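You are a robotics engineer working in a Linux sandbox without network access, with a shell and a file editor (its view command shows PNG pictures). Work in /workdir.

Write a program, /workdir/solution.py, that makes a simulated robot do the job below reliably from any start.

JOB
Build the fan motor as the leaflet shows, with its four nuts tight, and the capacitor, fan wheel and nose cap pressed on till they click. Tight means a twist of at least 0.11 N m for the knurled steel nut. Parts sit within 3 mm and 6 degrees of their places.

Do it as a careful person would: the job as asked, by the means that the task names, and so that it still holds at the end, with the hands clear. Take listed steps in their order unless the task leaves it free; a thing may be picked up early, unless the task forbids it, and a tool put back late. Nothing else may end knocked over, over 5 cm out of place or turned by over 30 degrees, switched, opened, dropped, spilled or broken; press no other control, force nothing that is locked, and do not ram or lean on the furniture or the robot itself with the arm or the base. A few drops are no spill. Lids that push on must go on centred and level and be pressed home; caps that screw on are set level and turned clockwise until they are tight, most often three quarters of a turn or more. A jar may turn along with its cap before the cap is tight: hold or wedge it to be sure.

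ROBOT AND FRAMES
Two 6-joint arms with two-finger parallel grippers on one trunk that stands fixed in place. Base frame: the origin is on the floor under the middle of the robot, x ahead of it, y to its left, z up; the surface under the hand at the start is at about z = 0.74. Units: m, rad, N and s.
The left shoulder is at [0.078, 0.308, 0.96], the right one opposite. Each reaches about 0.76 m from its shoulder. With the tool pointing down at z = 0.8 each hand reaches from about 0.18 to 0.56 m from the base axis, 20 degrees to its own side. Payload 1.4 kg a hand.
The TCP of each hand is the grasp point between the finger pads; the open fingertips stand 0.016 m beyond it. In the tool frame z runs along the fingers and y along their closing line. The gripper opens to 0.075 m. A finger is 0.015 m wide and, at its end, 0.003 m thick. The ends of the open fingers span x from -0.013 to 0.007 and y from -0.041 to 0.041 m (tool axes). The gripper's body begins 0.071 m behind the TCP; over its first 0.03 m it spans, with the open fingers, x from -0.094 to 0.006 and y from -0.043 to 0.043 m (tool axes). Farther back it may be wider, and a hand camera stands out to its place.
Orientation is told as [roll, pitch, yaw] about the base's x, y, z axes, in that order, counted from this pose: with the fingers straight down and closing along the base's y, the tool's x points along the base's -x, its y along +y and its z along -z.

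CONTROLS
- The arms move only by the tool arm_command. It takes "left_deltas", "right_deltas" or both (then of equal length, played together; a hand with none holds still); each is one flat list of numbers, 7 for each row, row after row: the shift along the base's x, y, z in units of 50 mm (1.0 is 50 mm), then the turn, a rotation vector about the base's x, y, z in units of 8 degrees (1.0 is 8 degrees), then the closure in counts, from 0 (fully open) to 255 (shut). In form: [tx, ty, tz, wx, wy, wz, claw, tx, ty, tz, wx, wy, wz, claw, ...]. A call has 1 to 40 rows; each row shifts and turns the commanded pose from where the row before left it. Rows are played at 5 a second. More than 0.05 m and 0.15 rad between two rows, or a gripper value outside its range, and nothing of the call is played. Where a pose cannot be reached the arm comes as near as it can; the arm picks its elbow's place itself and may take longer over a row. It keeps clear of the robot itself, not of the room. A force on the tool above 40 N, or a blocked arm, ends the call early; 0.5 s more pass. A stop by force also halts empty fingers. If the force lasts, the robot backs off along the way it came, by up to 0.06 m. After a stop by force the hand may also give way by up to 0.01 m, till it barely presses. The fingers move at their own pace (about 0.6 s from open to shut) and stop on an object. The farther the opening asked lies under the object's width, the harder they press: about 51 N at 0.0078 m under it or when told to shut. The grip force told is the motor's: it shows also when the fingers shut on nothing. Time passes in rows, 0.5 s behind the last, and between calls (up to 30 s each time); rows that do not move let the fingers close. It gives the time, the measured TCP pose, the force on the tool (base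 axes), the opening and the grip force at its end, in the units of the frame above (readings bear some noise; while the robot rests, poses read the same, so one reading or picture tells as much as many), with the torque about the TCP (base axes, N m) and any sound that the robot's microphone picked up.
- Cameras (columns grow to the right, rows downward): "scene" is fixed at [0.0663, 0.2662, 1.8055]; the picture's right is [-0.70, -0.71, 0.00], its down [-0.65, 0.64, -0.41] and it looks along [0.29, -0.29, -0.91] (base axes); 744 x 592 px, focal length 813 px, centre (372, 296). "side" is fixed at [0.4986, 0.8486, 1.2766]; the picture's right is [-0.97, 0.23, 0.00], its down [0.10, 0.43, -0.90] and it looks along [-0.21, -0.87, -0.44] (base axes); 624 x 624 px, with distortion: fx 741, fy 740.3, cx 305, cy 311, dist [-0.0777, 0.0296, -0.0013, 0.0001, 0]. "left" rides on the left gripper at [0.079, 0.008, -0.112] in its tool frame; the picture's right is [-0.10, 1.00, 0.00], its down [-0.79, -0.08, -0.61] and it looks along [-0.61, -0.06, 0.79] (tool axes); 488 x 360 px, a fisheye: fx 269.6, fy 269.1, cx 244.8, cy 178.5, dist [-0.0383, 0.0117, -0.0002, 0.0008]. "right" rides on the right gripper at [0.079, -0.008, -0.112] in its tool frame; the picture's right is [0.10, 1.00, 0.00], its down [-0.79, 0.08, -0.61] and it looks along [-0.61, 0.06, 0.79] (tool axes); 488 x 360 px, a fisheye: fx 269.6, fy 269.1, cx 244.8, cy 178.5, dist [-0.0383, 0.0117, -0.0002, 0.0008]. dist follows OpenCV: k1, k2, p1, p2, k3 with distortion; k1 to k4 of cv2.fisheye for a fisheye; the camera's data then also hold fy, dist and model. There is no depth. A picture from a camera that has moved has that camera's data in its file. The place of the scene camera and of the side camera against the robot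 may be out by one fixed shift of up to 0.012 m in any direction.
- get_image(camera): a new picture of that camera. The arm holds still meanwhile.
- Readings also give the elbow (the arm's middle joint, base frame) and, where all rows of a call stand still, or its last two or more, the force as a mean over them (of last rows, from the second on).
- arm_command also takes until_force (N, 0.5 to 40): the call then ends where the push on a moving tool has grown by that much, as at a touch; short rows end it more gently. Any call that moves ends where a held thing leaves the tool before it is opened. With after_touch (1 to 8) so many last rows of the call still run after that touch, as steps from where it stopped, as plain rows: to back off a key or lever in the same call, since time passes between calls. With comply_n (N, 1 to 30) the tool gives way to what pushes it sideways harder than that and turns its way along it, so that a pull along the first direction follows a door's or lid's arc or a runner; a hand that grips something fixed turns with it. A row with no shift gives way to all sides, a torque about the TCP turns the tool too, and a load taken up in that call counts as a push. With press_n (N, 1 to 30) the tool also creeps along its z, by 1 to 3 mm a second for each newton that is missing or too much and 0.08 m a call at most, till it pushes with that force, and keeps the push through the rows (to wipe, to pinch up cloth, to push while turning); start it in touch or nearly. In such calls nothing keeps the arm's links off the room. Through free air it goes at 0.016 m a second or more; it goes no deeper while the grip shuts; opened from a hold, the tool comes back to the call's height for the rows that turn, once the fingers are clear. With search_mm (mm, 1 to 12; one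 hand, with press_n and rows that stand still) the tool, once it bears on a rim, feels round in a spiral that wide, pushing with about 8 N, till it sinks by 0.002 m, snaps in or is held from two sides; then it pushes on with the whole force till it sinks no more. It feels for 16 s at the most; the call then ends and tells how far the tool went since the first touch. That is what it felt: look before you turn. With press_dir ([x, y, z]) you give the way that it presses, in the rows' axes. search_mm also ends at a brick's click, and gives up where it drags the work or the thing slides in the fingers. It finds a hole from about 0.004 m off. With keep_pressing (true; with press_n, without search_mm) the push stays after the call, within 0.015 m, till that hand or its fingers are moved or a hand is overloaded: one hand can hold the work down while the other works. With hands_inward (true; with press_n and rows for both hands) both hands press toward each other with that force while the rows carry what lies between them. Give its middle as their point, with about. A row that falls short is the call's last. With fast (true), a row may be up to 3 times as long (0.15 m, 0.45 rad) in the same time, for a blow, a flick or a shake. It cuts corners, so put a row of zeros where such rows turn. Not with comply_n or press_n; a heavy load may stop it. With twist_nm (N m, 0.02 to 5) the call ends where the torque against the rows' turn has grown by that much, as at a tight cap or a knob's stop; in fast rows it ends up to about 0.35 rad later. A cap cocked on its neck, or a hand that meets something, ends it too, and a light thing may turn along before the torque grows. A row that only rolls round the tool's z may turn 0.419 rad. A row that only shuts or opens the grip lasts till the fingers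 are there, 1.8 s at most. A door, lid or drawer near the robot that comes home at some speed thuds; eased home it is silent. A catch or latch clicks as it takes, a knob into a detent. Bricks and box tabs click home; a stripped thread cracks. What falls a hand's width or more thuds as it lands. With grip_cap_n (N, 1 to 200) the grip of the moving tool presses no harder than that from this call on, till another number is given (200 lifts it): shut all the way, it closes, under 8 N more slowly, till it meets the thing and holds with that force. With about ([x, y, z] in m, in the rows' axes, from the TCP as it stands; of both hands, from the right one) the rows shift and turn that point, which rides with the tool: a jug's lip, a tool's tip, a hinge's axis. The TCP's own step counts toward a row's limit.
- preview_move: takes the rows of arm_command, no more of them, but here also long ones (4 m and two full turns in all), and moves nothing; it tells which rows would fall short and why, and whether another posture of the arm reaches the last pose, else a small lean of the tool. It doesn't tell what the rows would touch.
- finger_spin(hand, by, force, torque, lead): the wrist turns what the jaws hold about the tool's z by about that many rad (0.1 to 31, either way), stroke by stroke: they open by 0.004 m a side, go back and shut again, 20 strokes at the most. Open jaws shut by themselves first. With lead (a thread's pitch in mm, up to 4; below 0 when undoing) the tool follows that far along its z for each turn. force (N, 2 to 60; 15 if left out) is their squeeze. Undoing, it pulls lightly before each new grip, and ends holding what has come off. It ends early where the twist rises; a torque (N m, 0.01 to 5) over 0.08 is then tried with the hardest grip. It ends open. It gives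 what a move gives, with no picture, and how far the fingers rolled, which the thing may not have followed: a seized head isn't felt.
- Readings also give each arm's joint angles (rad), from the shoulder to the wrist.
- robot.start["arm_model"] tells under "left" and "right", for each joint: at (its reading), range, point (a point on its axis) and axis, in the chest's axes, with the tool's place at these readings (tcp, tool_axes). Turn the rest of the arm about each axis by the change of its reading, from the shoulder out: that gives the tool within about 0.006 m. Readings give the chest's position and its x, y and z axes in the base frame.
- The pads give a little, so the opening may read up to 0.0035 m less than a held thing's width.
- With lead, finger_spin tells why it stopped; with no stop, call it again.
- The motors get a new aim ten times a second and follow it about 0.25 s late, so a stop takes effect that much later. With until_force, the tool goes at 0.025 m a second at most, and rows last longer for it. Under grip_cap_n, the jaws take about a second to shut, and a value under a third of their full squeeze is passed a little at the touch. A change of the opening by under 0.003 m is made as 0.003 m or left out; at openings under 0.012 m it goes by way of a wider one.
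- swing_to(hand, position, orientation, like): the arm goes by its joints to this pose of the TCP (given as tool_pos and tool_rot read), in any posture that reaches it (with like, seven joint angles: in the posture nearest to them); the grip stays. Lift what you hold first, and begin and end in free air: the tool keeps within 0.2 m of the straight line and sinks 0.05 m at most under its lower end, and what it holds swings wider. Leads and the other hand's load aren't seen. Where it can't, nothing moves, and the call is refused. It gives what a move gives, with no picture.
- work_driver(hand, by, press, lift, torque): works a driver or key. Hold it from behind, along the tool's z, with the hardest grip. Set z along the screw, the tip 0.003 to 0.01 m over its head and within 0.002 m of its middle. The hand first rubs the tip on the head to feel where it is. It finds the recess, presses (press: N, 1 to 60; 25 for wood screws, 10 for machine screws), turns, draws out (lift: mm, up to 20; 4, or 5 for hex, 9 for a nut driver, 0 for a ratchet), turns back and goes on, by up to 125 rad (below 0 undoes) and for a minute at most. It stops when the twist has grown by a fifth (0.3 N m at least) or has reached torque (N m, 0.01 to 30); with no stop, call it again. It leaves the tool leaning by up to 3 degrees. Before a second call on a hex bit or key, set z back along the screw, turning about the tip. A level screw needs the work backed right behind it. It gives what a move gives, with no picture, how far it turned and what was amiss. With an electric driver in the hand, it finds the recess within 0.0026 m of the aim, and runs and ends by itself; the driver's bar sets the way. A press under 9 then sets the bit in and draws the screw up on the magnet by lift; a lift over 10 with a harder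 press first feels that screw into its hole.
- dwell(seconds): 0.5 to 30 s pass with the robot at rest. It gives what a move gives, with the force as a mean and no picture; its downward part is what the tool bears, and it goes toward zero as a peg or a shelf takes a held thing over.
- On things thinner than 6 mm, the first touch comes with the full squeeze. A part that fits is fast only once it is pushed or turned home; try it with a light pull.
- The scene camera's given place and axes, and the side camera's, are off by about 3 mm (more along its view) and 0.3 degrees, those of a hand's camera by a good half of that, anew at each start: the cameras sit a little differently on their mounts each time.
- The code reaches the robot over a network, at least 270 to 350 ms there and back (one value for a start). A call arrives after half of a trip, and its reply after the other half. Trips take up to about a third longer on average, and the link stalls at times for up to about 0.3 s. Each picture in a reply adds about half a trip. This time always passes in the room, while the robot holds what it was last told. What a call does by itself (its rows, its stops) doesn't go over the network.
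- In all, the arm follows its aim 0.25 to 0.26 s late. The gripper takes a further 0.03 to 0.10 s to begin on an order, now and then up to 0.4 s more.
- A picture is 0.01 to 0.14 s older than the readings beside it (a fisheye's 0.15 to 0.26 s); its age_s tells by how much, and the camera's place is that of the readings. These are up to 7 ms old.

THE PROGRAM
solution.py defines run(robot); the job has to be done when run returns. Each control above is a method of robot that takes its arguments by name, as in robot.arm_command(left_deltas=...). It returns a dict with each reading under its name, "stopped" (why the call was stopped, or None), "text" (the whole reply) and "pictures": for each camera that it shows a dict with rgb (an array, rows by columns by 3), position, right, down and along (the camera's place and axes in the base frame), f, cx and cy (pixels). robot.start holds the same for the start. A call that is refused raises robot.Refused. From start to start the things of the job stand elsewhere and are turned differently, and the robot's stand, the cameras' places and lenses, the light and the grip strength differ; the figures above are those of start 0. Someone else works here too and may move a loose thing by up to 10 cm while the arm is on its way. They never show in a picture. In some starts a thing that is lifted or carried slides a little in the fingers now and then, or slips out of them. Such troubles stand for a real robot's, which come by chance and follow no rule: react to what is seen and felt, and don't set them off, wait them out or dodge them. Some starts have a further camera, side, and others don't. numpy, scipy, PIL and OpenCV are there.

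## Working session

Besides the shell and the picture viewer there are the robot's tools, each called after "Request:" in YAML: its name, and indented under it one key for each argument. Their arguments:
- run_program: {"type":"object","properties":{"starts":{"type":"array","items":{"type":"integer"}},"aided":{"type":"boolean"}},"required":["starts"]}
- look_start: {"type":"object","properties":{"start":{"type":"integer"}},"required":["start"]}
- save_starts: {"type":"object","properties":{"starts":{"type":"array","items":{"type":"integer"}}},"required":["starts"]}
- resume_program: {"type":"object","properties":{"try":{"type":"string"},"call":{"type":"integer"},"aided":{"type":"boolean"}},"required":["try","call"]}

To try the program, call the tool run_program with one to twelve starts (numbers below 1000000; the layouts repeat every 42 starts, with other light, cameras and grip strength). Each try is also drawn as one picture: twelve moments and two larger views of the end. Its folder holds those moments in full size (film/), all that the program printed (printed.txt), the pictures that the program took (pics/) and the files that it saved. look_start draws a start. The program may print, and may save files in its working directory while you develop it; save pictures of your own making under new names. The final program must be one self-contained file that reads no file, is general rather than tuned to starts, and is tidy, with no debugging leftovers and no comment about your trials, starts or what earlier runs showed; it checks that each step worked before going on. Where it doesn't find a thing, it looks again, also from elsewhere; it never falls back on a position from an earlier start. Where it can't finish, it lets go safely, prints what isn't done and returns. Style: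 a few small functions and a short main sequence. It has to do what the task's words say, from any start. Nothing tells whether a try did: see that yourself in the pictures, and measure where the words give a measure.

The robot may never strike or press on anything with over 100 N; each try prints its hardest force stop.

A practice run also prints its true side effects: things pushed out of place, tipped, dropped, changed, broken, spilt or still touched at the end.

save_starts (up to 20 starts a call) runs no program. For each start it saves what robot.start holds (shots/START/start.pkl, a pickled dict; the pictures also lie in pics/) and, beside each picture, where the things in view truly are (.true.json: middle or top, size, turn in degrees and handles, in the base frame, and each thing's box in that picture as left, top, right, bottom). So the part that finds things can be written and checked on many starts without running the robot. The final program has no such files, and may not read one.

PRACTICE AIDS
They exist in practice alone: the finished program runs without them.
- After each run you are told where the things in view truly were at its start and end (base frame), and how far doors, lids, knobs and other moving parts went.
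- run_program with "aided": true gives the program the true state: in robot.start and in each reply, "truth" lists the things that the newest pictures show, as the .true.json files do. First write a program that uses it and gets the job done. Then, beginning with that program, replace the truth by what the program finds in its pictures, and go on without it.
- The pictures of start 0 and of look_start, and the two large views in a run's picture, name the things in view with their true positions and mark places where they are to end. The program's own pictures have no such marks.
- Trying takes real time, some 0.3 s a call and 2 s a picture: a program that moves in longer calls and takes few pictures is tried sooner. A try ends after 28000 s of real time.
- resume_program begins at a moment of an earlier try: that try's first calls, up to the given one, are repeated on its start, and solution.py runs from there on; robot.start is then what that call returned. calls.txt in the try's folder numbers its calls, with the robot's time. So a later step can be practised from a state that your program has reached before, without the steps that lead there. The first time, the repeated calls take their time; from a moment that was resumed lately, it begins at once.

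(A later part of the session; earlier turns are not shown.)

```bash
cd /workdir && for s in 225 242 235 268; do echo == $s; grep -E "hover|nut down|nut rubbed|nut turned|tug|MZ|TROUBLE|seated|arc " runs/036_start$s/log.txt | cut -c1-190 | head -60; done
```

```text
== 225
  hover [0. 0.] [1.4, -0.6, 53.7, -0.0, -0.2, 0.0]
  seated q 0.82 n 268 lift -0.0 [-0.3, 0.2, -0.0, 0.2, 0.2, 0.0] [0.82, 0.26, 0.25, 0.23, 0.26, 0.22, 0.23]
TROUBLE the nut lies in another way call 63
  hover [3.9 0. ] [-0.8, 0.2, 8.8, 0.2, 0.2, 0.2]
  nut down   [-0.5, -0.6, 6.5, 0.1, 0.0, 0.1] [2.4 1.5 8.1]
  nut rubbed [0.2, 1.0, 6.4, 0.2, 0.1, 0.1] [2.2 0.9 9. ]
  nut turned [1.9, -1.2, 6.4, -0.3, -0.9, -45.4] [-6.4 -2.4  6.3]
  tug 8.6 [4.9, -4.9, 5.1, -0.2, -0.3, -0.3] [3.1 0.8 0.8]
  hover [0. 0.] [0.8, -0.3, 8.6, -0.3, -0.1, -0.1]
  nut down   [0.7, -0.2, 4.1, 0.1, -0.2, -0.1] [4.4 0.9 6.7]
  nut rubbed [0.7, 1.1, 4.0, 0.5, -0.1, 0.2] [4.  1.9 5.5]
  nut turned [1.8, -0.1, 3.9, 0.3, -0.2, -45.5] [-7.4 -4.   1.4]
  tug 4.3 [1.6, -3.5, 1.7, 0.6, 0.7, 0.3] [-4.4  1.  -1.6]
  hover [-1.5  0. ] [-1.1, -1.7, 7.0, -0.1, 0.3, 0.1]
  nut down   [-0.1, 0.1, 5.1, -0.0, -0.0, 0.3] [ 2.7  0.4 -0.4]
  nut rubbed [1.6, 1.0, 4.4, 0.3, -0.5, -0.1] [ 8.   2.3 -1. ]
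  nut turned [2.0, 0.4, 4.6, 0.5, -0.7, -45.5] [-6.2 -5.1 -3.8]
  tug 5.7 [1.2, -4.4, 3.3, 0.9, 0.8, -0.0] [ -3.   -0.5 -10.2]
  hover [1.5 0. ] [-0.4, -0.1, 9.2, 0.1, 0.2, -0.0]
  nut down   [2.5, 2.6, 7.1, 0.4, -1.0, 0.1] [-0.7 -1.9 14.5]
  nut rubbed [5.1, 3.3, 7.0, 0.7, -1.6, 0.5] [-0.4 -1.7 13.5]
  nut turned [3.4, 0.6, 5.9, -0.1, -1.2, -44.4] [-8.5 -2.3  9.3]
  tug 3.7 [1.9, -2.0, 2.4, 0.3, 0.6, 0.9] [-10.   -1.4  -1.1]
  hover [0. 0.] [-2.2, -0.5, 6.8, -0.3, 0.5, 0.1]
  nut down   [-2.7, -0.8, 5.7, -0.2, 0.3, -0.1] [1.4 0.1 8.6]
  nut rubbed [-2.0, 0.6, 5.9, 0.1, 0.2, -0.2] [ 0.2 -0.2  8.5]
  nut turned [-0.5, -1.8, 5.6, -0.3, -0.7, -45.7] [-8.1 -2.9  5.2]
  tug 3.8 [1.2, -2.5, 2.6, 0.5, 0.5, 0.2] [-4.2  2.4 -4. ]
  hover [0.  1.2] [-0.4, 0.4, 7.7, -0.1, 0.1, 0.3]
  nut down   [-0.3, -0.0, 6.5, 0.1, -0.2, 0.1] [4.7 1.8 4.7]
  nut rubbed [0.8, 0.1, 6.5, 0.2, -0.3, -0.3] [1.9 0.8 4.8]
  nut turned [1.5, -1.2, 6.0, 0.1, -0.6, -45.2] [-7.7 -2.9  1.3]
  tug 5.0 [1.1, -3.7, 3.2, 0.7, 0.6, 0.2] [-2.8  0.7 -6. ]
  hover [ 0.  -1.2] [-1.1, -0.9, 7.1, -0.0, 0.3, 0.1]
  nut down   [-1.4, -1.0, 6.2, -0.0, 0.3, 0.1] [2.  0.8 2.4]
  nut rubbed [-1.2, 0.3, 5.9, 0.1, 0.2, 0.1] [2.1 1.2 5.8]
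  nut turned [-0.6, -0.8, 6.8, -0.0, -0.5, -45.3] [3.8 1.1 2.1]
  tug 5.2 [1.2, -3.9, 3.1, 0.7, 0.6, -0.0] [ 3.6  3.2 -7.2]
  hover [-3.  0.] [-1.8, 1.1, 8.8, 0.1, 0.3, 0.1]
  nut down   [-0.4, 0.6, 6.9, 0.3, 0.0, -0.1] [-1.8 -0.4  6.3]
  nut rubbed [3.6, 2.7, 6.8, 0.9, -0.4, 0.2] [2.6 1.5 3.9]
  nut turned [5.4, 0.7, 7.0, 0.1, -1.3, -44.4] [-1.9 -1.3  2. ]
  tug 6.3 [2.6, -4.9, 3.0, 0.2, 0.5, 0.1] [ -7.2  -0.9 -10.9]
  hover [3. 0.] [-2.1, -0.9, 7.2, -0.2, 0.4, -0.2]
  nut down   [-2.1, -1.2, 5.8, -0.2, 0.4, -0.3] [-5.4 -1.   3. ]
  nut rubbed [-1.9, -0.1, 5.8, -0.1, 0.3, 0.0] [3.4 0.7 7.4]
  nut turned [-0.1, -2.3, 6.1, -0.8, -0.6, -44.7] [-0.4  0.7  4.7]
  tug 6.1 [3.9, -3.3, 3.3, 0.9, 0.4, -0.1] [-10.8  -3.6  -9.3]
TROUBLE a nut does not go on its stud call 205
  hover [0. 0.] [1.7, -0.7, 8.6, 0.0, -0.1, 0.1]
  nut down   [-0.4, -0.9, 2.5, -0.1, 0.0, 0.2] [2.4 0.9 1.3]
  nut rubbed [-0.8, 0.5, -0.2, -0.1, 0.1, 0.1] [ 6.4  1.1 -1.6]
  nut turned [-0.7, -0.5, -0.8, -0.1, 0.5, -45.8] [-1.9 -0.8 -1.9]
  tug 7.6 [3.4, -6.2, 2.7, 0.0, -0.4, -0.4] [ 3.7 -0.2 -2.1]
  hover [-1.5  0. ] [-0.3, -0.4, 7.3, -0.2, 0.1, -0.1]
  nut down   [0.8, -0.5, 2.6, -0.1, -0.1, -0.1] [1.3 0.6 3.1]
  nut rubbed [-1.0, 0.4, -0.2, 0.0, 0.2, 0.1] [6.9 0.4 0. ]
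  nut turned [-1.7, -1.5, -0.3, -0.2, 0.4, -45.3] [ 5.7  2.  -0.2]
  tug 8.1 [2.6, -7.0, 3.2, 0.1, 0.0, 0.1] [-1.3  0.6 -2.2]
  hover [1.5 0. ] [-0.7, 0.6, 7.5, 0.1, 0.0, 0.2]
== 242
  hover [0. 0.] [0.0, 0.7, 48.9, -0.1, 0.2, 0.1]
  seated q 0.77 n 322 lift 0.3 [-0.0, -0.1, 0.3, 0.2, 0.0, 0.0] [0.77, 0.21, 0.21, 0.18, 0.16, 0.14, 0.17]
TROUBLE the nut lies in another way call 87
  hover [-3.9  0. ] [-0.9, -0.3, 8.0, 0.0, 0.1, -0.2]
  nut down   [-1.0, 0.0, 6.1, 0.0, 0.1, -0.0] [-0.2 -1.1  9.7]
  nut rubbed [2.2, 0.3, 4.8, 0.1, -0.5, -0.1] [-0.6  0.   6.7]
  nut turned [2.1, 1.8, 4.5, 0.4, -0.6, -44.9] [-5.  -1.6  3.8]
  tug 3.2 [1.2, -2.4, 1.7, 1.0, 0.9, 0.2] [ 0.5  2.9 -3.2]
  hover [0. 0.] [0.5, 0.2, 7.8, 0.1, -0.1, 0.2]
  nut down   [0.0, 0.4, 6.8, 0.2, -0.3, 0.3] [ 1.1 -1.  12.8]
  nut rubbed [1.3, 1.5, 6.9, 0.6, -0.1, 0.1] [ 0.9  0.9 11.2]
  nut turned [3.6, -0.1, 6.3, 0.2, -0.8, -45.2] [-6.  -3.3  9.6]
  tug 8.2 [4.9, -5.5, 3.6, 0.3, 0.1, -0.0] [-1.6  0.3 -0.7]
  hover [-1.5  0. ] [-0.0, 0.3, 7.7, 0.0, -0.0, -0.3]
  nut down   [0.1, -0.1, 4.9, 0.1, 0.1, -0.1] [-1.7  0.2  9.1]
  nut rubbed [0.2, 0.4, 5.0, 0.2, 0.1, 0.3] [2.1 0.7 8.7]
  nut turned [1.0, 0.3, 4.8, 0.6, -0.1, -44.7] [-6.1 -2.5  5. ]
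  tug 3.8 [1.6, -2.7, 2.2, 1.0, 0.9, 0.3] [-1.8  3.  -3.8]
  hover [1.5 0. ] [0.4, -0.2, 8.1, 0.1, -0.2, 0.0]
  nut down   [0.5, 0.2, 7.0, 0.1, -0.3, 0.2] [ 0.9  1.  12.5]
  nut rubbed [2.0, 2.1, 6.7, 0.6, -0.4, 0.2] [ 1.2 -0.4 12.8]
  nut turned [6.0, -0.1, 4.4, 0.6, -1.0, -45.1] [-5.1 -2.7  4.7]
  tug 8.6 [5.5, -5.3, 3.9, 0.3, 0.1, -0.1] [-2.9 -1.4 -1.1]
  hover [0. 0.] [0.1, 0.2, 8.6, 0.1, 0.0, 0.3]
  nut down   [-0.6, -0.1, 4.8, -0.0, 0.2, 0.3] [1.3 0.9 9. ]
  nut rubbed [-0.5, 0.5, 4.7, 0.1, 0.2, 0.2] [0.7 0.2 7.5]
  nut turned [0.4, 0.8, 4.6, 0.1, -0.3, -45.1] [-5.5 -3.7  5.2]
  tug 3.8 [1.4, -2.9, 2.0, 0.5, 0.8, 0.0] [ 4.1  4.7 -2.7]
  hover [0.  1.2] [0.4, 0.1, 8.2, -0.0, 0.0, 0.3]
  nut down   [0.8, -0.5, 4.6, -0.3, -0.1, 0.1] [0.8 0.5 8.3]
  nut rubbed [0.9, -0.3, 4.4, -0.1, -0.2, 0.2] [ 2.  -0.7  8.8]
  nut turned [0.8, -0.1, 4.3, -0.0, -0.0, -45.2] [-7.1 -4.1  4.8]
  tug 4.1 [1.7, -3.3, 1.8, 0.9, 0.7, -0.0] [-7.8 -1.5 -7.4]
  hover [ 0.  -1.2] [0.3, 0.3, 7.2, 0.2, -0.3, 0.0]
  nut down   [-0.1, 0.9, 4.4, 0.2, -0.2, 0.0] [-6.5 -2.5  7.5]
  nut rubbed [-0.1, 1.3, 4.5, 0.1, 0.2, 0.2] [3.1 0.3 8.8]
  nut turned [0.8, 0.1, 4.2, 0.3, -0.0, -45.0] [-0.2  1.2  6.4]
  tug 3.4 [1.4, -2.2, 2.1, 0.9, 0.9, 0.3] [-6.9  0.4 -6.9]
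  hover [-3.  0.] [-0.2, 0.2, 8.4, -0.3, -0.0, 0.0]
  nut down   [1.6, 0.1, 4.7, 0.4, -0.3, -0.1] [0.3 3.1 3.4]
  nut rubbed [1.7, 1.3, 4.7, 0.7, -0.3, 0.1] [2.4 1.3 8.7]
  nut turned [2.7, 1.0, 4.2, 0.5, -0.4, -45.2] [-5.2 -2.3  4.3]
  tug 3.2 [1.2, -2.3, 1.9, 1.1, 0.8, 0.2] [-6.5  0.  -5.1]
  hover [3. 0.] [-0.4, -0.1, 8.4, 0.0, -0.4, 0.1]
  nut down   [-0.3, 0.2, 6.3, 0.1, -0.0, -0.0] [-2.8 -1.5 12. ]
  nut rubbed [1.9, 1.0, 6.1, 0.3, -0.3, -0.1] [-0.7 -1.1 10.9]
  nut turned [4.3, -0.0, 4.0, 0.5, -1.2, -45.6] [-4.2 -3.3  2.2]
  tug 8.7 [5.7, -5.6, 3.5, 0.3, 0.0, -0.4] [-1.9 -0.6 -1.5]
TROUBLE a nut does not go on its stud call 220
  hover [0. 0.] [-0.3, -0.1, 7.8, 0.2, 0.1, 0.0]
  nut down   [0.2, -0.2, 4.3, 0.2, 0.1, 0.0] [-3.7 -0.1  4.7]
  nut rubbed [-0.1, 1.2, 4.1, 0.4, 0.1, -0.0] [4.7 1.3 6.3]
  nut turned [0.1, 1.3, 3.2, 0.4, 0.2, -45.3] [-2.4 -1.8  5.8]
  tug 4.7 [2.0, -3.7, 2.0, 0.6, 0.6, 0.1] [-6.4  0.6 -5.9]
  hover [-1.5  0. ] [-0.9, -0.1, 10.4, 0.2, -0.2, -0.1]
  nut down   [-0.5, 0.0, 7.6, 0.2, -0.2, -0.1] [-5.2 -1.5 10.8]
  nut rubbed [-0.3, 2.0, 7.3, 0.8, -0.0, -0.3] [ 1.5 -0.8 12.3]
  nut turned [3.2, 3.4, 6.6, 0.7, -0.6, -45.4] [2.2 2.8 8.3]
  tug 6.2 [2.5, -5.4, 2.0, 0.1, 0.8, -0.1] [ 3.3  5.  -4.1]
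  hover [1.5 0. ] [0.6, 1.1, 9.3, 0.4, -0.3, -0.0]
== 235
TROUBLE the core is not where it was call 32
  hover [0. 0.] [0.1, 0.3, 49.5, -0.1, 0.2, 0.1]
  seated q 0.71 n 326 lift -0.2 [-0.2, 0.2, -0.2, 0.4, -0.2, 0.1] [0.71, 0.19, 0.19, 0.16, 0.14, 0.14, 0.15]
  hover [3.9 0. ] [0.6, -0.1, 9.4, 0.2, -0.2, -0.1]
  nut down   [1.1, 0.3, 5.7, 0.3, -0.5, -0.1] [7.1 2.5 7. ]
  nut rubbed [2.8, 1.2, 1.9, 0.6, -0.5, -0.2] [6.4 2.6 0.4]
  nut turned [6.0, 0.2, 3.3, 0.6, -1.1, -46.2] [ 1.8 -0.5  1.1]
  tug 11.6 [8.0, -5.7, 6.1, 0.2, -0.6, -0.4] [-2.  -0.7 -0.5]
  hover [0. 0.] [0.3, -0.4, 8.1, -0.0, 0.2, 0.3]
  nut down   [0.5, -0.4, 6.8, 0.1, -0.1, 0.1] [ 5.6  2.6 10.4]
  nut rubbed [2.2, 1.8, 7.1, 0.8, -0.4, 0.3] [4.8 2.3 8.7]
  nut turned [6.5, 1.6, 7.2, 1.3, -1.3, -45.6] [-4. -3.  4.]
  tug 9.6 [6.1, -5.2, 5.3, 0.3, -0.3, -0.1] [-7.1 -2.3 -1. ]
  hover [-1.5  0. ] [-0.0, 0.4, 9.0, 0.1, 0.0, -0.1]
  nut down   [-0.0, 0.4, 5.2, 0.1, 0.1, -0.3] [-2.5  0.2  5.8]
  nut rubbed [-0.1, 0.9, 5.0, 0.5, 0.1, -0.2] [4.9 2.4 7.8]
  nut turned [2.4, 0.7, 4.4, 0.7, -0.4, -45.4] [-8.2 -5.1  1.9]
  tug 4.0 [1.9, -2.8, 2.2, 0.8, 0.9, 0.0] [-12.9  -3.9  -8.4]
  hover [1.5 0. ] [0.6, -0.5, 7.9, -0.1, -0.0, -0.2]
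  nut down   [-0.0, -0.0, 6.5, 0.1, -0.4, -0.2] [3.9 1.8 9.6]
  nut rubbed [0.5, 1.2, 6.9, 0.4, -0.5, 0.3] [6.3 1.8 8.7]
  nut turned [5.3, 0.3, 6.4, 0.9, -1.4, -45.3] [6.  2.6 9.4]
  tug 7.9 [4.3, -6.2, 2.5, -0.0, 0.2, 0.0] [-1.4 -0.3 -2.4]
  hover [0. 0.] [0.2, -0.5, 9.4, 0.1, 0.0, -0.1]
  nut down   [1.0, 0.0, 6.0, 0.1, -0.0, -0.1] [4.6 2.1 8.1]
  nut rubbed [1.1, 1.6, 6.4, 0.4, -0.4, 0.1] [6.7 2.9 6.6]
  nut turned [4.9, 2.8, 6.3, 0.9, -1.0, -45.6] [-7.5 -4.6  3.2]
  tug 9.5 [5.9, -4.6, 5.9, 0.1, 0.0, -0.0] [4.2 3.1 1. ]
  hover [0.  1.2] [0.0, -0.4, 7.8, -0.0, -0.0, -0.0]
  nut down   [-0.2, -0.1, 4.2, -0.0, -0.2, 0.1] [6.5 2.2 7.4]
  nut rubbed [-0.3, 0.5, 4.4, 0.1, -0.2, 0.2] [6.3 3.1 6.1]
  nut turned [1.6, 1.1, 4.1, 0.5, -0.0, -45.1] [-9.7 -5.4  1.7]
  tug 4.5 [1.9, -3.7, 1.7, 0.4, 0.8, 0.5] [-12.2  -3.6  -5.6]
  hover [ 0.  -1.2] [0.3, 0.6, 9.6, -0.0, -0.1, -0.0]
  nut down   [0.7, 0.1, 6.4, 0.1, -0.3, -0.0] [5.4 1.8 7.9]
  nut rubbed [1.5, 1.4, 6.5, 0.4, -0.6, -0.1] [5.9 1.8 7.7]
  nut turned [3.9, 1.0, 6.4, 1.0, -0.8, -45.7] [-7.6 -4.2  1.8]
  tug 10.7 [6.4, -5.7, 6.4, 0.2, -0.3, -0.4] [-4.6 -1.8 -1.2]
  hover [-3.  0.] [-0.5, -0.1, 8.4, -0.2, -0.1, 0.1]
  nut down   [2.4, 0.5, 4.4, 0.1, -0.6, -0.1] [0.3 0.6 2.5]
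  nut rubbed [2.4, 0.5, 4.8, 0.2, -0.6, -0.1] [6.7 2.8 3.4]
  nut turned [3.8, 2.2, 3.8, 0.7, -0.7, -45.2] [-8.8 -4.  -0.3]
  tug 4.4 [2.0, -3.4, 1.9, 0.5, 0.6, 0.1] [-10.8  -2.4  -6.8]
  hover [3. 0.] [-0.2, 0.6, 7.3, 0.1, 0.1, 0.1]
  nut down   [0.3, -0.0, 6.1, 0.2, 0.1, 0.0] [3.2 1.8 7.5]
  nut rubbed [1.8, 2.1, 6.3, 0.5, -0.4, 0.2] [5.1 0.2 7. ]
  nut turned [5.6, -0.2, 3.9, 0.9, -1.2, -45.6] [-8.  -5.7 -1.1]
  tug 8.9 [5.7, -5.2, 4.4, -0.1, -0.3, 0.1] [-8.9 -3.5  0. ]
TROUBLE a nut does not go on its stud call 210
  hover [0. 0.] [-0.0, -0.4, 9.0, 0.1, -0.1, 0.1]
  nut down   [-0.8, 1.1, 7.0, 0.4, 0.1, 0.2] [-8.8 -2.7  7.3]
  nut rubbed [0.8, 2.4, 7.1, 0.7, -0.1, 0.0] [ 4.6  1.1 10.4]
  nut turned [3.2, 1.4, 4.4, 0.6, -0.2, -45.6] [-1.3 -1.3  5.2]
  tug 9.9 [6.2, -5.6, 5.4, 0.1, -0.1, -0.1] [2.5 1.3 1.2]
  hover [-1.5  0. ] [0.2, 0.4, 8.6, 0.1, 0.3, -0.0]
  nut down   [-0.3, 2.0, 7.4, 0.4, -0.3, 0.1] [ 4.5  1.3 10.7]
  nut rubbed [1.8, 3.7, 7.2, 0.9, -0.7, 0.0] [ 4.7  1.4 11.5]
  nut turned [4.2, 2.5, 4.5, 1.1, -0.7, -45.4] [1.5 0.4 5.2]
  tug 9.5 [5.9, -5.1, 5.4, 0.1, -0.3, -0.1] [-9.8 -3.7 -1.3]
  hover [1.5 0. ] [0.3, -0.7, 8.8, -0.1, -0.3, -0.2]
== 268
  hover [0. 0.] [-0.1, -0.5, 15.3, 0.1, 0.1, -0.2]
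  hover [-1.  0.] [-0.1, -0.1, 9.8, 0.0, 0.0, 0.1]
  seated q 0.88 n 34 lift 0.1 [-0.0, 0.1, 0.1, -0.2, -0.0, -0.5] [0.54, 0.38]
  hover [0. 0.] [1.6, 1.1, 50.3, 0.1, -0.2, 0.4]
  seated q 0.74 n 326 lift 0.0 [-0.4, 0.3, 0.0, -0.7, -0.1, 0.3] [0.75, 0.25, 0.22, 0.18, 0.18, 0.17, 0.13]
  hover [-3.9  0. ] [0.1, 0.2, 8.5, -0.0, -0.2, -0.1]
  nut down   [0.3, -0.7, 5.2, -0.1, -0.2, -0.2] [1.2 0.9 8.4]
  nut rubbed [0.9, 0.4, 5.4, 0.3, -0.2, -0.2] [2.2 1.1 9.2]
  nut turned [3.0, 2.0, 3.7, 0.6, -1.1, -45.5] [-3.7 -2.7  2. ]
  tug 4.3 [2.6, -2.9, 1.8, 0.8, 0.5, -0.1] [ 0.   3.4 -6.9]
  hover [0. 0.] [0.0, -0.5, 7.0, -0.3, -0.0, -0.1]
  nut down   [1.7, -0.8, 4.2, 0.3, -0.3, -0.2] [3.2 3.2 6.4]
  nut rubbed [1.4, 0.4, 4.0, 0.5, -0.4, -0.1] [1.7 0.9 6.3]
  nut turned [1.5, -0.4, 3.9, 0.5, -0.2, -45.6] [-4.7 -3.6  2.4]
  tug 3.6 [2.1, -2.5, 1.5, 1.1, 0.9, 0.1] [-0.6  5.1 -6.2]
  hover [-1.5  0. ] [0.2, 0.3, 7.7, 0.0, -0.1, -0.0]
  nut down   [-0.3, 0.5, 5.3, -0.1, 0.2, 0.1] [-6.2 -4.8  7.2]
  nut rubbed [2.1, 2.7, 4.0, 0.1, -0.2, 0.1] [5.4 3.2 4.9]
  nut turned [2.0, 1.9, 3.4, 0.2, -0.4, -45.0] [-4.3 -4.5  3. ]
  tug 4.0 [2.2, -3.0, 1.5, 0.5, 0.9, -0.2] [-6.8 -3.1 -6.9]
  hover [1.5 0. ] [0.3, -0.1, 7.9, -0.1, 0.1, -0.2]
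  nut down   [0.1, -0.0, 4.0, 0.0, 0.0, -0.1] [-2.2 -2.   1.8]
  nut rubbed [-0.1, 0.4, 3.9, 0.3, 0.1, 0.6] [2.  0.8 5.3]
  nut turned [-0.1, -0.1, 3.5, 0.2, 0.2, -44.9] [-4.9 -4.7  1.6]
  tug 3.8 [2.0, -2.8, 1.6, 0.9, 1.0, 0.2] [-4.3  0.7 -8.9]
  hover [0. 0.] [-0.2, -0.4, 9.0, -0.1, -0.2, 0.2]
  nut down   [2.1, 1.7, 4.9, 0.4, -0.7, 0.4] [-2.6 -2.4  7.3]
  nut rubbed [2.5, 3.0, 5.1, 0.8, -0.4, 0.2] [ 0.4 -0.3  9.2]
  nut turned [5.3, 0.3, 5.5, 0.7, -0.9, -45.4] [-2.3 -2.9  4.3]
  tug 8.4 [5.8, -5.1, 3.4, 0.2, 0.4, -0.4] [-0.6 -0.1 -1.7]
  hover [0.  1.2] [0.4, -0.4, 8.3, 0.2, 0.1, -0.0]
  nut down   [0.5, 0.2, 3.8, 0.2, -0.1, 0.2] [0.6 0.5 8.1]
  nut rubbed [0.6, 0.3, 4.0, 0.2, -0.2, 0.1] [4.9 2.5 4.6]
  nut turned [1.0, -0.1, 3.9, 0.1, -0.2, -45.4] [-4.5 -4.7  2.8]
  tug 3.5 [1.9, -2.8, 1.1, 0.7, 0.8, 0.1] [ 1.2  4.4 -7. ]
  hover [ 0.  -1.2] [-0.6, 0.3, 8.4, 0.1, -0.0, 0.2]
  nut down   [1.0, 1.2, 3.9, 0.5, -0.5, 0.3] [2.5 1.7 3.8]
  nut rubbed [1.0, 1.5, 3.8, 0.6, -0.3, 0.4] [2.  1.5 5. ]
  nut turned [1.1, 0.8, 3.7, 0.7, -0.5, -44.8] [-4.2 -3.2  1.7]
  tug 3.2 [1.5, -2.3, 1.8, 1.3, 0.9, 0.4] [ 5.6  9.  -3.5]
  hover [-3.  0.] [-0.8, -0.1, 8.1, 0.1, 0.1, 0.2]
  nut down   [-0.3, 0.3, 5.4, 0.1, 0.1, 0.3] [ 0.   0.2 12.7]
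  nut rubbed [3.2, 1.8, 4.3, 0.5, -0.6, 0.0] [2.9 1.5 5.7]
  nut turned [3.8, 1.4, 4.0, 0.7, -0.9, -45.0] [-2.4 -2.1  4. ]
  tug 3.0 [1.5, -1.8, 1.8, 0.7, 0.5, 0.3] [ 0.   5.7 -4. ]
  seated q 0.71 n 57 lift 4.7 [0.1, 0.3, 2.2, -0.4, -0.8, -0.0] []
  arc 11 right head 105 lean 20 q [0.5, 0.6, -0.0, 1.0, 0.4, -1.4] right head -44 lean 20 q [0.5, 0.6, -0.1, 1.0, -0.3, 1.3]
  seated q 0.59 n 57 lift 4.9 [0.2, 0.0, 2.4, 0.8, 0.2, -0.0] []
  MZ [9, 11, 10, 5, 8]
  tug 3.2 [2.1, -2.2, 0.8, 1.0, 0.8, -0.1] [-5.2  0.  -4.8]
  late tug False
  hover [0. 0.] [0.3, 1.0, 8.3, -0.1, -0.1, 0.0]
  nut down   [0.5, 0.9, 5.1, -0.1, -0.2, -0.1] [1.4 0.1 5.5]
  nut rubbed [0.5, 1.2, 4.9, 0.1, -0.1, -0.2] [2.5 1.3 7. ]
  nut turned [1.3, 0.9, 4.8, 0.3, -0.6, -45.2] [-1.7 -3.6  3.7]
  tug 4.4 [-2.4, 3.1, 2.1, -0.6, 0.0, -0.7] [ 2.6 -2.6 -8.8]
  hover [-1.5  0. ] [0.0, -0.5, 8.2, -0.3, -0.1, -0.4]
  nut down   [1.5, 1.2, 4.5, 0.2, -0.2, -0.2] [-0.9  0.1  5.8]
  nut rubbed [1.0, 2.2, 4.5, 0.5, -0.0, -0.1] [2.1 0.5 4.5]
  nut turned [1.3, 1.7, 4.2, 0.3, -0.2, -45.1] [-4.2 -4.6  3.3]
```

```bash
cd /workdir && cat src/f_arm.py src/g_cell.py
```

```text
# ---------------------------------------------------------------- an arm that learns its own errors

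DOWN = np.diag([-1.0, 1.0, -1.0, 1.0])
WIDEST = 0.0752
AT_EASE = angles_for(frame(0.24 * X) @ DOWN)
ERRORS = np.array([
    (0.025, 0.025, 0.006, 0.015, 0.015, 0.02),  # the robot's stand against the bench
    (0.015, 0.015, 0.02, 0.045, 0.045, 0.035),  # the joints' zeros
    (1e-5, 0.001, 0.001, 0.008, 0.02, 1e-5),  # their give under the arm's weight, per N m
    (0.001, 0.001, 0.001, 0.003, 0.003, 0.003),  # the hand against the last joint
    (0.0025, 0.001, 0.0012, 0.002, 0.002, 0.002),  # play, which changes as the joints move
]).ravel()
PLAY = np.array([0.006, 0.05, 0.05, 0.08, 0.08, 0.08])  # the travel over which it changes


class Arm:
    """One arm. Readings and aims are in the robot's frame, tool poses in the bench frame."""

    def __init__(self, robot, side):
        self.robot, self.side, self.mount = robot, side, MOUNTS[side]
        self.shoulder = frame((0.06, 0.3 if side == "left" else -0.3, 0.96))
        self.stand, self.base, self.errors, self.doubt = np.eye(4), np.eye(4), np.zeros(30), np.diag(ERRORS ** 2)
        self.claw, self.part, self.hold, self.angles, self.clicked = 0, None, None, None, False
        self.read(robot.start)
        self.aim, self.lead = self.reading, np.zeros(6)
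        fingers = Fit([View(robot.start["pictures"][side], self.mount, [])], hand(self.opening), spread(1.5, 1.5, 0.2, 0.2),
                      self.mount[:3, 3])
        self.mount = inv(fingers.motion) @ self.mount

    def read(self, reply):
        self.reading = frame(reply[self.side + "_tool_pos"])
        self.reading[:3, :3] = Rotation.from_euler("xyz", reply[self.side + "_tool_rot"]).as_matrix() @ DOWN[:3, :3]
        self.opening, self.reply = reply[self.side + "_finger_gap"], reply
        self.listen(reply)
        angles = angles_for(inv(self.shoulder) @ self.reading)
        if self.angles is not None:
            self.forget(np.maximum(np.abs(angles - self.angles) - 0.001, 0) / PLAY)
        self.angles = angles

    def listen(self, reply):
        self.clicked |= any(sound in str(reply.get("heard")) for sound in ("snap", "click"))

    def forget(self, share):
        """Makes the play in the joints uncertain again."""
        keep = np.r_[np.ones(24), np.exp(-share * np.ones(6))]
        self.errors = self.errors * keep
        self.doubt = self.doubt * np.outer(keep, keep) + np.diag((1 - keep ** 2) * ERRORS ** 2)

    def tool_at(self, angles, errors=None):
        """Where the tool truly is at these readings of the joints."""
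        stand, zero, give, flange, play = (self.errors if errors is None else errors).reshape(5, 6)
        bent = chain(angles + zero + play + give * weight_torques(angles))[6]
        return frame(stand[:3], stand[3:]) @ self.stand @ self.shoulder @ bent @ frame(flange[:3], flange[3:])

    def angles_to(self, tools, near=None, reach=1.0):
        """The readings of the joints at which the tool truly has these poses."""
        stand, zero, give, flange, play = self.errors.reshape(5, 6)
        bent = angles_for(inv(self.footing @ self.shoulder) @ tools @ inv(frame(flange[:3], flange[3:])), reach)
        return bent - zero - play - give * weight_torques(bent - zero if near is None else near)

    @property
    def footing(self):
        return frame(self.errors[:3], self.errors[3:6]) @ self.stand

    def adopt(self, errors, doubt):
        """Takes on new errors. The robot's frame follows, by way of the posture in which the readings are true."""
        self.errors, self.doubt = errors, doubt
        self.base = frame((self.tool_at(AT_EASE) - self.shoulder @ chain(AT_EASE)[6])[:3, 3])

    @property
    def tool(self):
        return self.tool_at(self.angles)

    def riders(self):
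        """The bodies that move with the tool, in its frame."""
        return hand(self.opening) + [(CAMERA, np.eye(4))] + self.load()

    def load(self):
        return [(self.part.kind.solids, self.hold)] if self.part else []

    def view(self, reply=None):
        reply = reply or self.robot.get_image(camera=self.side)
        self.listen(reply)
        pose = self.tool @ self.mount
        return View(reply["pictures"][self.side], pose, moved(inv(pose), moved(self.tool, hand(self.opening)) + [(TRUNK, self.base)]))

    def locate(self, view, bodies, others=(), tries=400):
        """Fits known bodies to the view; gives the fit and the errors of the arm that follow from it."""
        tool = self.tool
        slopes = np.array([gap_between(self.tool_at(self.angles, self.errors + 1e-5 * e), tool)
                           for e in np.eye(30)]).T * 1e5
        doubt = slopes @ self.doubt @ slopes.T
        wide = 2 * doubt + spread(0.5, 0.5, 0.15, 0.15)
        fit = Fit([view], bodies, wide, tool[:3, 3], others, tries)
        gain = self.doubt @ slopes.T @ inv(np.eye(6) + fit.info @ (doubt + spread(0.1, 0.1, 0.05, 0.05)))
        pull = (fit.info + inv(wide)) @ gap_between(inv(fit.motion) @ tool, tool)
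        return fit, (self.errors + gain @ pull, self.doubt - gain @ fit.info @ slopes @ self.doubt)

    def play(self, aims):
        """Plays rows through these aims."""
        rows = []
        for aim in aims:
            step = gap_between(aim, self.aim)
            count = int(max(size(step[:3]) / 0.049, size(step[3:]) / 0.149)) + 1
            rows += [[*step[:3] / 0.05 / count, *step[3:] / (8 * DEG) / count, self.claw]] * count
            self.aim = aim
        for first in range(0, len(rows), 40):
            deltas = [float(value) for row in rows[first:first + 40] for value in row]
            self.read(self.robot.arm_command(**{self.side + "_deltas": deltas}))
            if self.reply["stopped"]:
                break
        if stop := self.reply["stopped"] or size((self.aim - self.reading)[:3, 3]) > 0.04 and "fell short":
            self.aim = self.reading
            self.rest()
            raise Trouble("the %s arm %s" % (self.side, stop))

    def rest(self):
        """Sets the aim where the tool is, so that the arm no longer pushes."""
        aim, self.lead = self.reading, np.zeros(6)
        turn = Rotation.from_matrix(aim[:3, :3] @ DOWN[:3, :3]).as_euler("xyz")
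        with suppress(self.robot.Refused):
            self.read(self.robot.swing_to(hand=self.side, position=aim[:3, 3].tolist(), orientation=turn.tolist(),
                                          like=list(self.reply[self.side + "_joint angles"])))
            self.aim = aim

    def aim_for(self, angles):
        return self.shoulder @ chain(angles + self.lead)[6]

    def aims_through(self, stops, speed):
        """Aims along a path through these joint angles."""
        aims, last = [], angles_for(inv(self.shoulder) @ self.aim) - self.lead
        for stop in np.clip(np.reshape(stops, (-1, 6)), LIMITS[:, 0] + 0.01, LIMITS[:, 1] - 0.01):
            fine = [self.aim_for(last + (stop - last) * k / 8) for k in range(9)]
            steps = np.array([gap_between(b, a) for a, b in zip(fine, fine[1:])]).reshape(8, 2, 3)
            count = int(max(8 * (np.linalg.norm(steps, axis=2) / (speed / 5, 0.145)).max(), abs(stop - last)[2] / 0.09)) + 1
            aims += [self.aim_for(last + (stop - last) * (k + 1) / count) for k in range(count)]
            last = stop
        return aims

    def go(self, *goals, speed=0.07, opening=None):
        """Moves the tool along straight lines through some poses; with an opening, sets the fingers to it first."""
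        stops, last = [], self.tool
        if opening is not None:
            self.claw = round(255 * float(np.clip(1 - opening / WIDEST, 0, 1)))
        for goal in goals:
            step = gap_between(goal, last)
            count = int(size(step[:3]) / 0.025 + size(step[3:]) / 0.29) + 1
            stops += [self.angles_to(twist(step * (k + 1) / count, last[:3, 3]) @ last, reach=FULL_REACH) for k in range(count)]
            last = goal
        self.play([self.aim] * (opening is not None) + self.aims_through(stops, speed))

    def above(self, pose, height):
        """A tool pose so much higher; beside the robot's trunk also farther out."""
        return frame((0.6 * height * (pose[0, 3] < self.base[0, 3] + 0.185), 0, height)) @ pose

    def learn(self, goal, share):
        """Makes the aim lead the tool by a share of what it lacks to a pose."""
        self.lead = np.clip(self.lead + share * (self.angles_to(goal) - self.angles), -2.5 * DEG, 2.5 * DEG)

    def settle(self, goal, within, tries=3):
        """Comes down on a pose in free air, from above since the joints stick where they reverse. Tells whether it is near."""
        for _ in range(tries):
            self.go(raised(goal, 0.008), raised(goal, 0.008), goal, speed=0.025)
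            miss = gap_between(goal, self.tool)
            self.learn(goal, 0.9 if size(miss[:3]) > 2 * MM else 0.5)
            if size(miss[:2]) < within and abs(miss[2]) < 1.5 * MM:
                break
        log('   settle',six(miss)[:3],'lead',(self.lead/DEG).round(1))
        return size(miss[:3]) < 4 * MM

    def feel(self, name):
        return np.array(self.reply[self.side + "_" + name])


# ---------------------------------------------------------------- the work place

EXTREMES = np.array([(0.102, y, -0.105, 1) for y in (-0.024, 0.024)] + [(-0.094, 0, -0.051, 1)])


def hand_poses(point, headings, leans):
    """Tool poses at a point, for all these headings and forward leans of the fingers."""
    return np.array([frame(point, Z * heading) @ frame(turn=-Y * lean) @ DOWN for heading in headings for lean in leans])


def steps_to(length, longest):
    """Equal steps from above zero to a length."""
    return np.linspace(0, length, 2 + int(length / longest))[1:] if length > MM else []


def strain(arm, tools, lean=20 * DEG):
    """How awkward these tool poses are for the arm, given the best lean or None; infinite where it cannot take them."""
    angles = arm.angles_to(tools, near=arm.angles)
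    room, tilt = leeway(angles), np.arccos(np.clip(-tools[..., 2, 2], -1, 1))
    cost = (np.maximum(0.3 - room, 0) / 0.15) ** 2 + angles ** 2 @ (0.3, 0, 0, 0, 0.5, 0.2)
    cost += 0 if lean is None else ((tilt - lean) / (20 * DEG)) ** 2
    extremes = np.swapaxes(tools @ EXTREMES.T, -1, -2)
    return np.where((room > 0.04) & (extremes[..., 2] > floor_at(extremes)).all(-1), cost, np.inf)


class Cell:
    """The robot at its bench, with all that is known about the parts."""

    def __init__(self, robot):
        self.robot, self.arms = robot, [Arm(robot, side) for side in MOUNTS]
        self.parts, self.motor, self.turns = [], np.eye(4), itertools.cycle((0, 0.9, -0.9))
        self.duds = [np.array([x, y, 0]) * MM * 0.98 for x in MAT[0] for y in MAT[1]]  # where faint finds are no parts
        self.failed = []  # the arms and tool poses that did not work for the present part

    def built(self, but=None):
        seated = [p for p in self.parts if p.seat is not None and p is not but]
        return [(BASE, self.motor)] + [(p.kind.solids, self.motor @ p.seat) for p in seated]

    def loose(self):
        return [p for p in self.parts if p.seat is None and all(p is not arm.part for arm in self.arms)]

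    def in_the_way(self):
        """The parts that may hide the bench or the motor."""
        return [p.body for p in self.loose()] + [body for arm in self.arms for body in moved(arm.tool, arm.load())]

    def bodies(self, but=None):
        return [(BENCH, np.eye(4))] + self.built(but) + [p.body for p in self.loose() if p is not but]

    def room(self, arm, but=None):
        """All that stands still."""
        return self.bodies(but) + [(TRUNK, arm.base)]

    def other(self, arm):
        return self.arms[arm is self.arms[0]]

    def find_bench(self):
        """Finds the bench in front of the robot, in the first pictures."""
        for arm in self.arms:
            found = []
            for x, y in itertools.product(np.arange(0.30, 0.65, 0.08), np.arange(-0.25, 0.1, 0.08)):
                arm.stand = frame((-x, -y, -0.74 + TABLE))
                fit, state = arm.locate(arm.view(self.robot.start), self.bodies())
                found.append((fit.quality * min(fit.count, 300), arm.stand, state))
            _, arm.stand, state = max(found, key=lambda f: f[0])
            arm.adopt(*state)
            arm.rest()

    def look(self, arm):
        """Takes a picture and learns from it where the hand is."""
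        other = self.other(arm)
        for _ in range(2):
            view = arm.view()
            if other.part:
                view.riders += moved(inv(view.pose) @ other.tool, hand(other.opening) + [(CAMERA, np.eye(4))])
            fit, state = arm.locate(view, [(BENCH, np.eye(4))] + self.built(), self.in_the_way())
            if fit.quality > 0.27:
                arm.adopt(*state)
                view.pose = arm.tool @ arm.mount
                break
            arm.forget(1)
        return view

    def find_motor(self, view):
        """Follows the motor within the play of its jig."""
        fit = Fit([view], self.built(), spread(0.5, 0.01, 0.01, 0.3), self.motor[:3, 3], self.in_the_way(), 30)
        log('   motor q %.2f n %d'%(fit.quality,fit.count),six(fit.step),six(gap_between(self.motor,np.eye(4))))
        if fit.quality > 0.23:
            self.motor = fit.motion @ self.motor

    def travel(self, arm, goal):
        """Takes the hand to a pose, over all that is in the way."""
        if not self.other(arm).part:
            self.park(self.other(arm))
        self.cross(arm, goal)

    def around(self, arm):
        """All that a hand may run into."""
        other = self.other(arm)
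        return Obstacles(self.room(arm) + moved(other.tool, other.riders()))

    def cross(self, arm, goal):
        start, world, riders = arm.tool, self.around(arm), Obstacles(arm.riders())
        ends = np.array([start, goal])
        end_gaps = np.array([world.gaps_to(riders, pose).min() for pose in ends])
        level = max(start[2, 3], goal[2, 3])
        if size(goal[:2, 3] - start[:2, 3]) > 0.06:
            tallest = max([0.04] + [carry(p.pose, p.kind.corners)[:, 2].max() for p in self.loose()])
            level = max(level, tallest + 0.025 + start[2, 3] - carry(start, riders.points)[:, 2].min())
        ways = []
        for top in *(level + np.arange(0, 0.2, 0.03)), -1:
            up, down = ([arm.angles_to(arm.above(pose, h), reach=EASY_REACH) for h in steps_to(top - pose[2, 3], 0.04)] for pose in ends)
            stops = np.clip([*up, *down[::-1], arm.angles_to(goal, reach=FULL_REACH)], LIMITS[:, 0] + 0.02, LIMITS[:, 1] - 0.02)
            tools = np.array([arm.tool_at(q) for a, b in zip([arm.angles, *stops], stops)
                              for q in np.linspace(a, b, 2 + int(size(b - a) / 0.06))[1:]])
            gaps = np.array([world.gaps_to(riders, tool).min() for tool in tools])
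            needs = np.minimum(0.018, (end_gaps - 2 * MM + 0.4 * cdist(tools[:, :2, 3], ends[:, :2, 3])).min(1))
            ways.append((gaps.min() > min(0, end_gaps[0] - MM), (gaps - needs).min(), stops))
            if ways[-1][0] and ways[-1][1] > 0:
                break
        free, margin, stops = max(ways, key=lambda way: way[:2])
        log('   cross ends',np.round(end_gaps*1000,1),'margin %.1f top %.3f'%(margin*1000,top))
        if not free or end_gaps[1] < -MM:
            raise Trouble("there is no free way")
        aims = arm.aims_through(stops, 0.14 if margin > 0 else 0.07)
        arm.play(aims + aims[-1:])
        arm.lead += 0.8 * (stops[-1] - arm.angles)

    def open_clear(self, arm, opening):
        """Opens the fingers, after lifting them to where they have room."""
        if opening > arm.opening:
            world, fingers = self.around(arm), swept_hand(arm.opening, opening)
            height = next((h for h in np.arange(0, 0.15, 0.01) if world.gaps_to(fingers, arm.above(arm.tool, h)).min() > 0.006), 0)
            if height:
                arm.go(arm.above(arm.tool, height))
        arm.go(opening=opening)

    def park(self, arm):
        side = np.sign(arm.shoulder[1, 3])
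        goal = arm.base @ hand_poses((0.27, side * 0.44, 1.0), [side * 0.5], [0.15])[0]
        if size(goal[:3, 3] - arm.tool[:3, 3]) > 0.03:
            self.cross(arm, goal)

    def look_at(self, point, turn):
        """A view down on a point from a safe height; with turn, from one side."""
        tools = hand_poses(point, np.arange(-12, 12) * 15 * DEG, np.arange(-25, 45, 5) * DEG)
        sight = tools[:, :3, :3] @ (-0.31, 0, 0.95)
        eye = tools[:, :3, :3] @ (0.079, 0, -0.112)
        tools[:, :3, 3] += sight * (np.maximum(0.18 + eye[:, 2:], 0.1) - point[2]) / sight[:, 2:] - eye
        best = (np.inf, None, None)
        for arm in self.arms:
            world, riders = Obstacles(self.room(arm)), Obstacles(arm.riders())
            cost = strain(arm, tools, 0) + (arm.angles_to(tools, arm.angles)[:, 5] - turn) ** 2
            for k in np.argsort(cost):
                if cost[k] >= best[0]:
                    break
                screened = hidden([(TRUNK, arm.base)], (tools[k] @ arm.mount)[:3, 3], point[None] - 0.02 * X)[0]
                if not screened and world.gaps_to(riders, tools[k]).min() > 0.019:
                    best = (cost[k], arm, tools[k])
        if best[1] is None:
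            raise Trouble("no hand can look there")
        self.travel(*best[1:])
        return self.look(best[1])

    def survey(self):
        """Looks over the whole bench, each time from another side, for all parts that are not in the motor."""
        rows = zip((0.32, 0.17, 0.02, -0.13, -0.28, -0.43), itertools.cycle([(-0.21, 0.01), (0.01, -0.21)]))
        turn = next(self.turns)
        views = [self.look_at(np.array([x, y, 0]), turn) for y, xs in rows for x in xs]
        self.parts = [p for p in self.parts if p.seat is not None]
        wanted = [kind for kind in STEPS for _ in kind.seats[sum(p.kind is kind for p in self.parts):]]
        self.parts += seek_all(views, wanted, self.room(self.arms[0]), self.duds)
        log_survey(self,views)

    def find_again(self, part):
        """Looks for a part round the place where it was last seen."""
        views = [self.look_at(part.middle * (1, 1, 0), turn) for turn in (-0.6, 0.6)]
        self.parts.remove(part)
        self.parts = seek_all(views, [part.kind], self.room(self.arms[0]), self.duds) + self.parts
        log_found(self,views,part)

    def find(self, kind):
        """The plainest loose part of this kind; one that a hand has been at is looked for anew."""
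        for part in self.loose():
            if part.home is not None:
                self.find_again(part)
        for surveys in range(4):
            if parts := [part for part in self.loose() if part.kind is kind]:
                return max(parts, key=lambda part: part.quality)
            if surveys > 1:
                self.duds = []
            self.survey()
        raise Trouble("no %s is to be seen" % kind.name)
```

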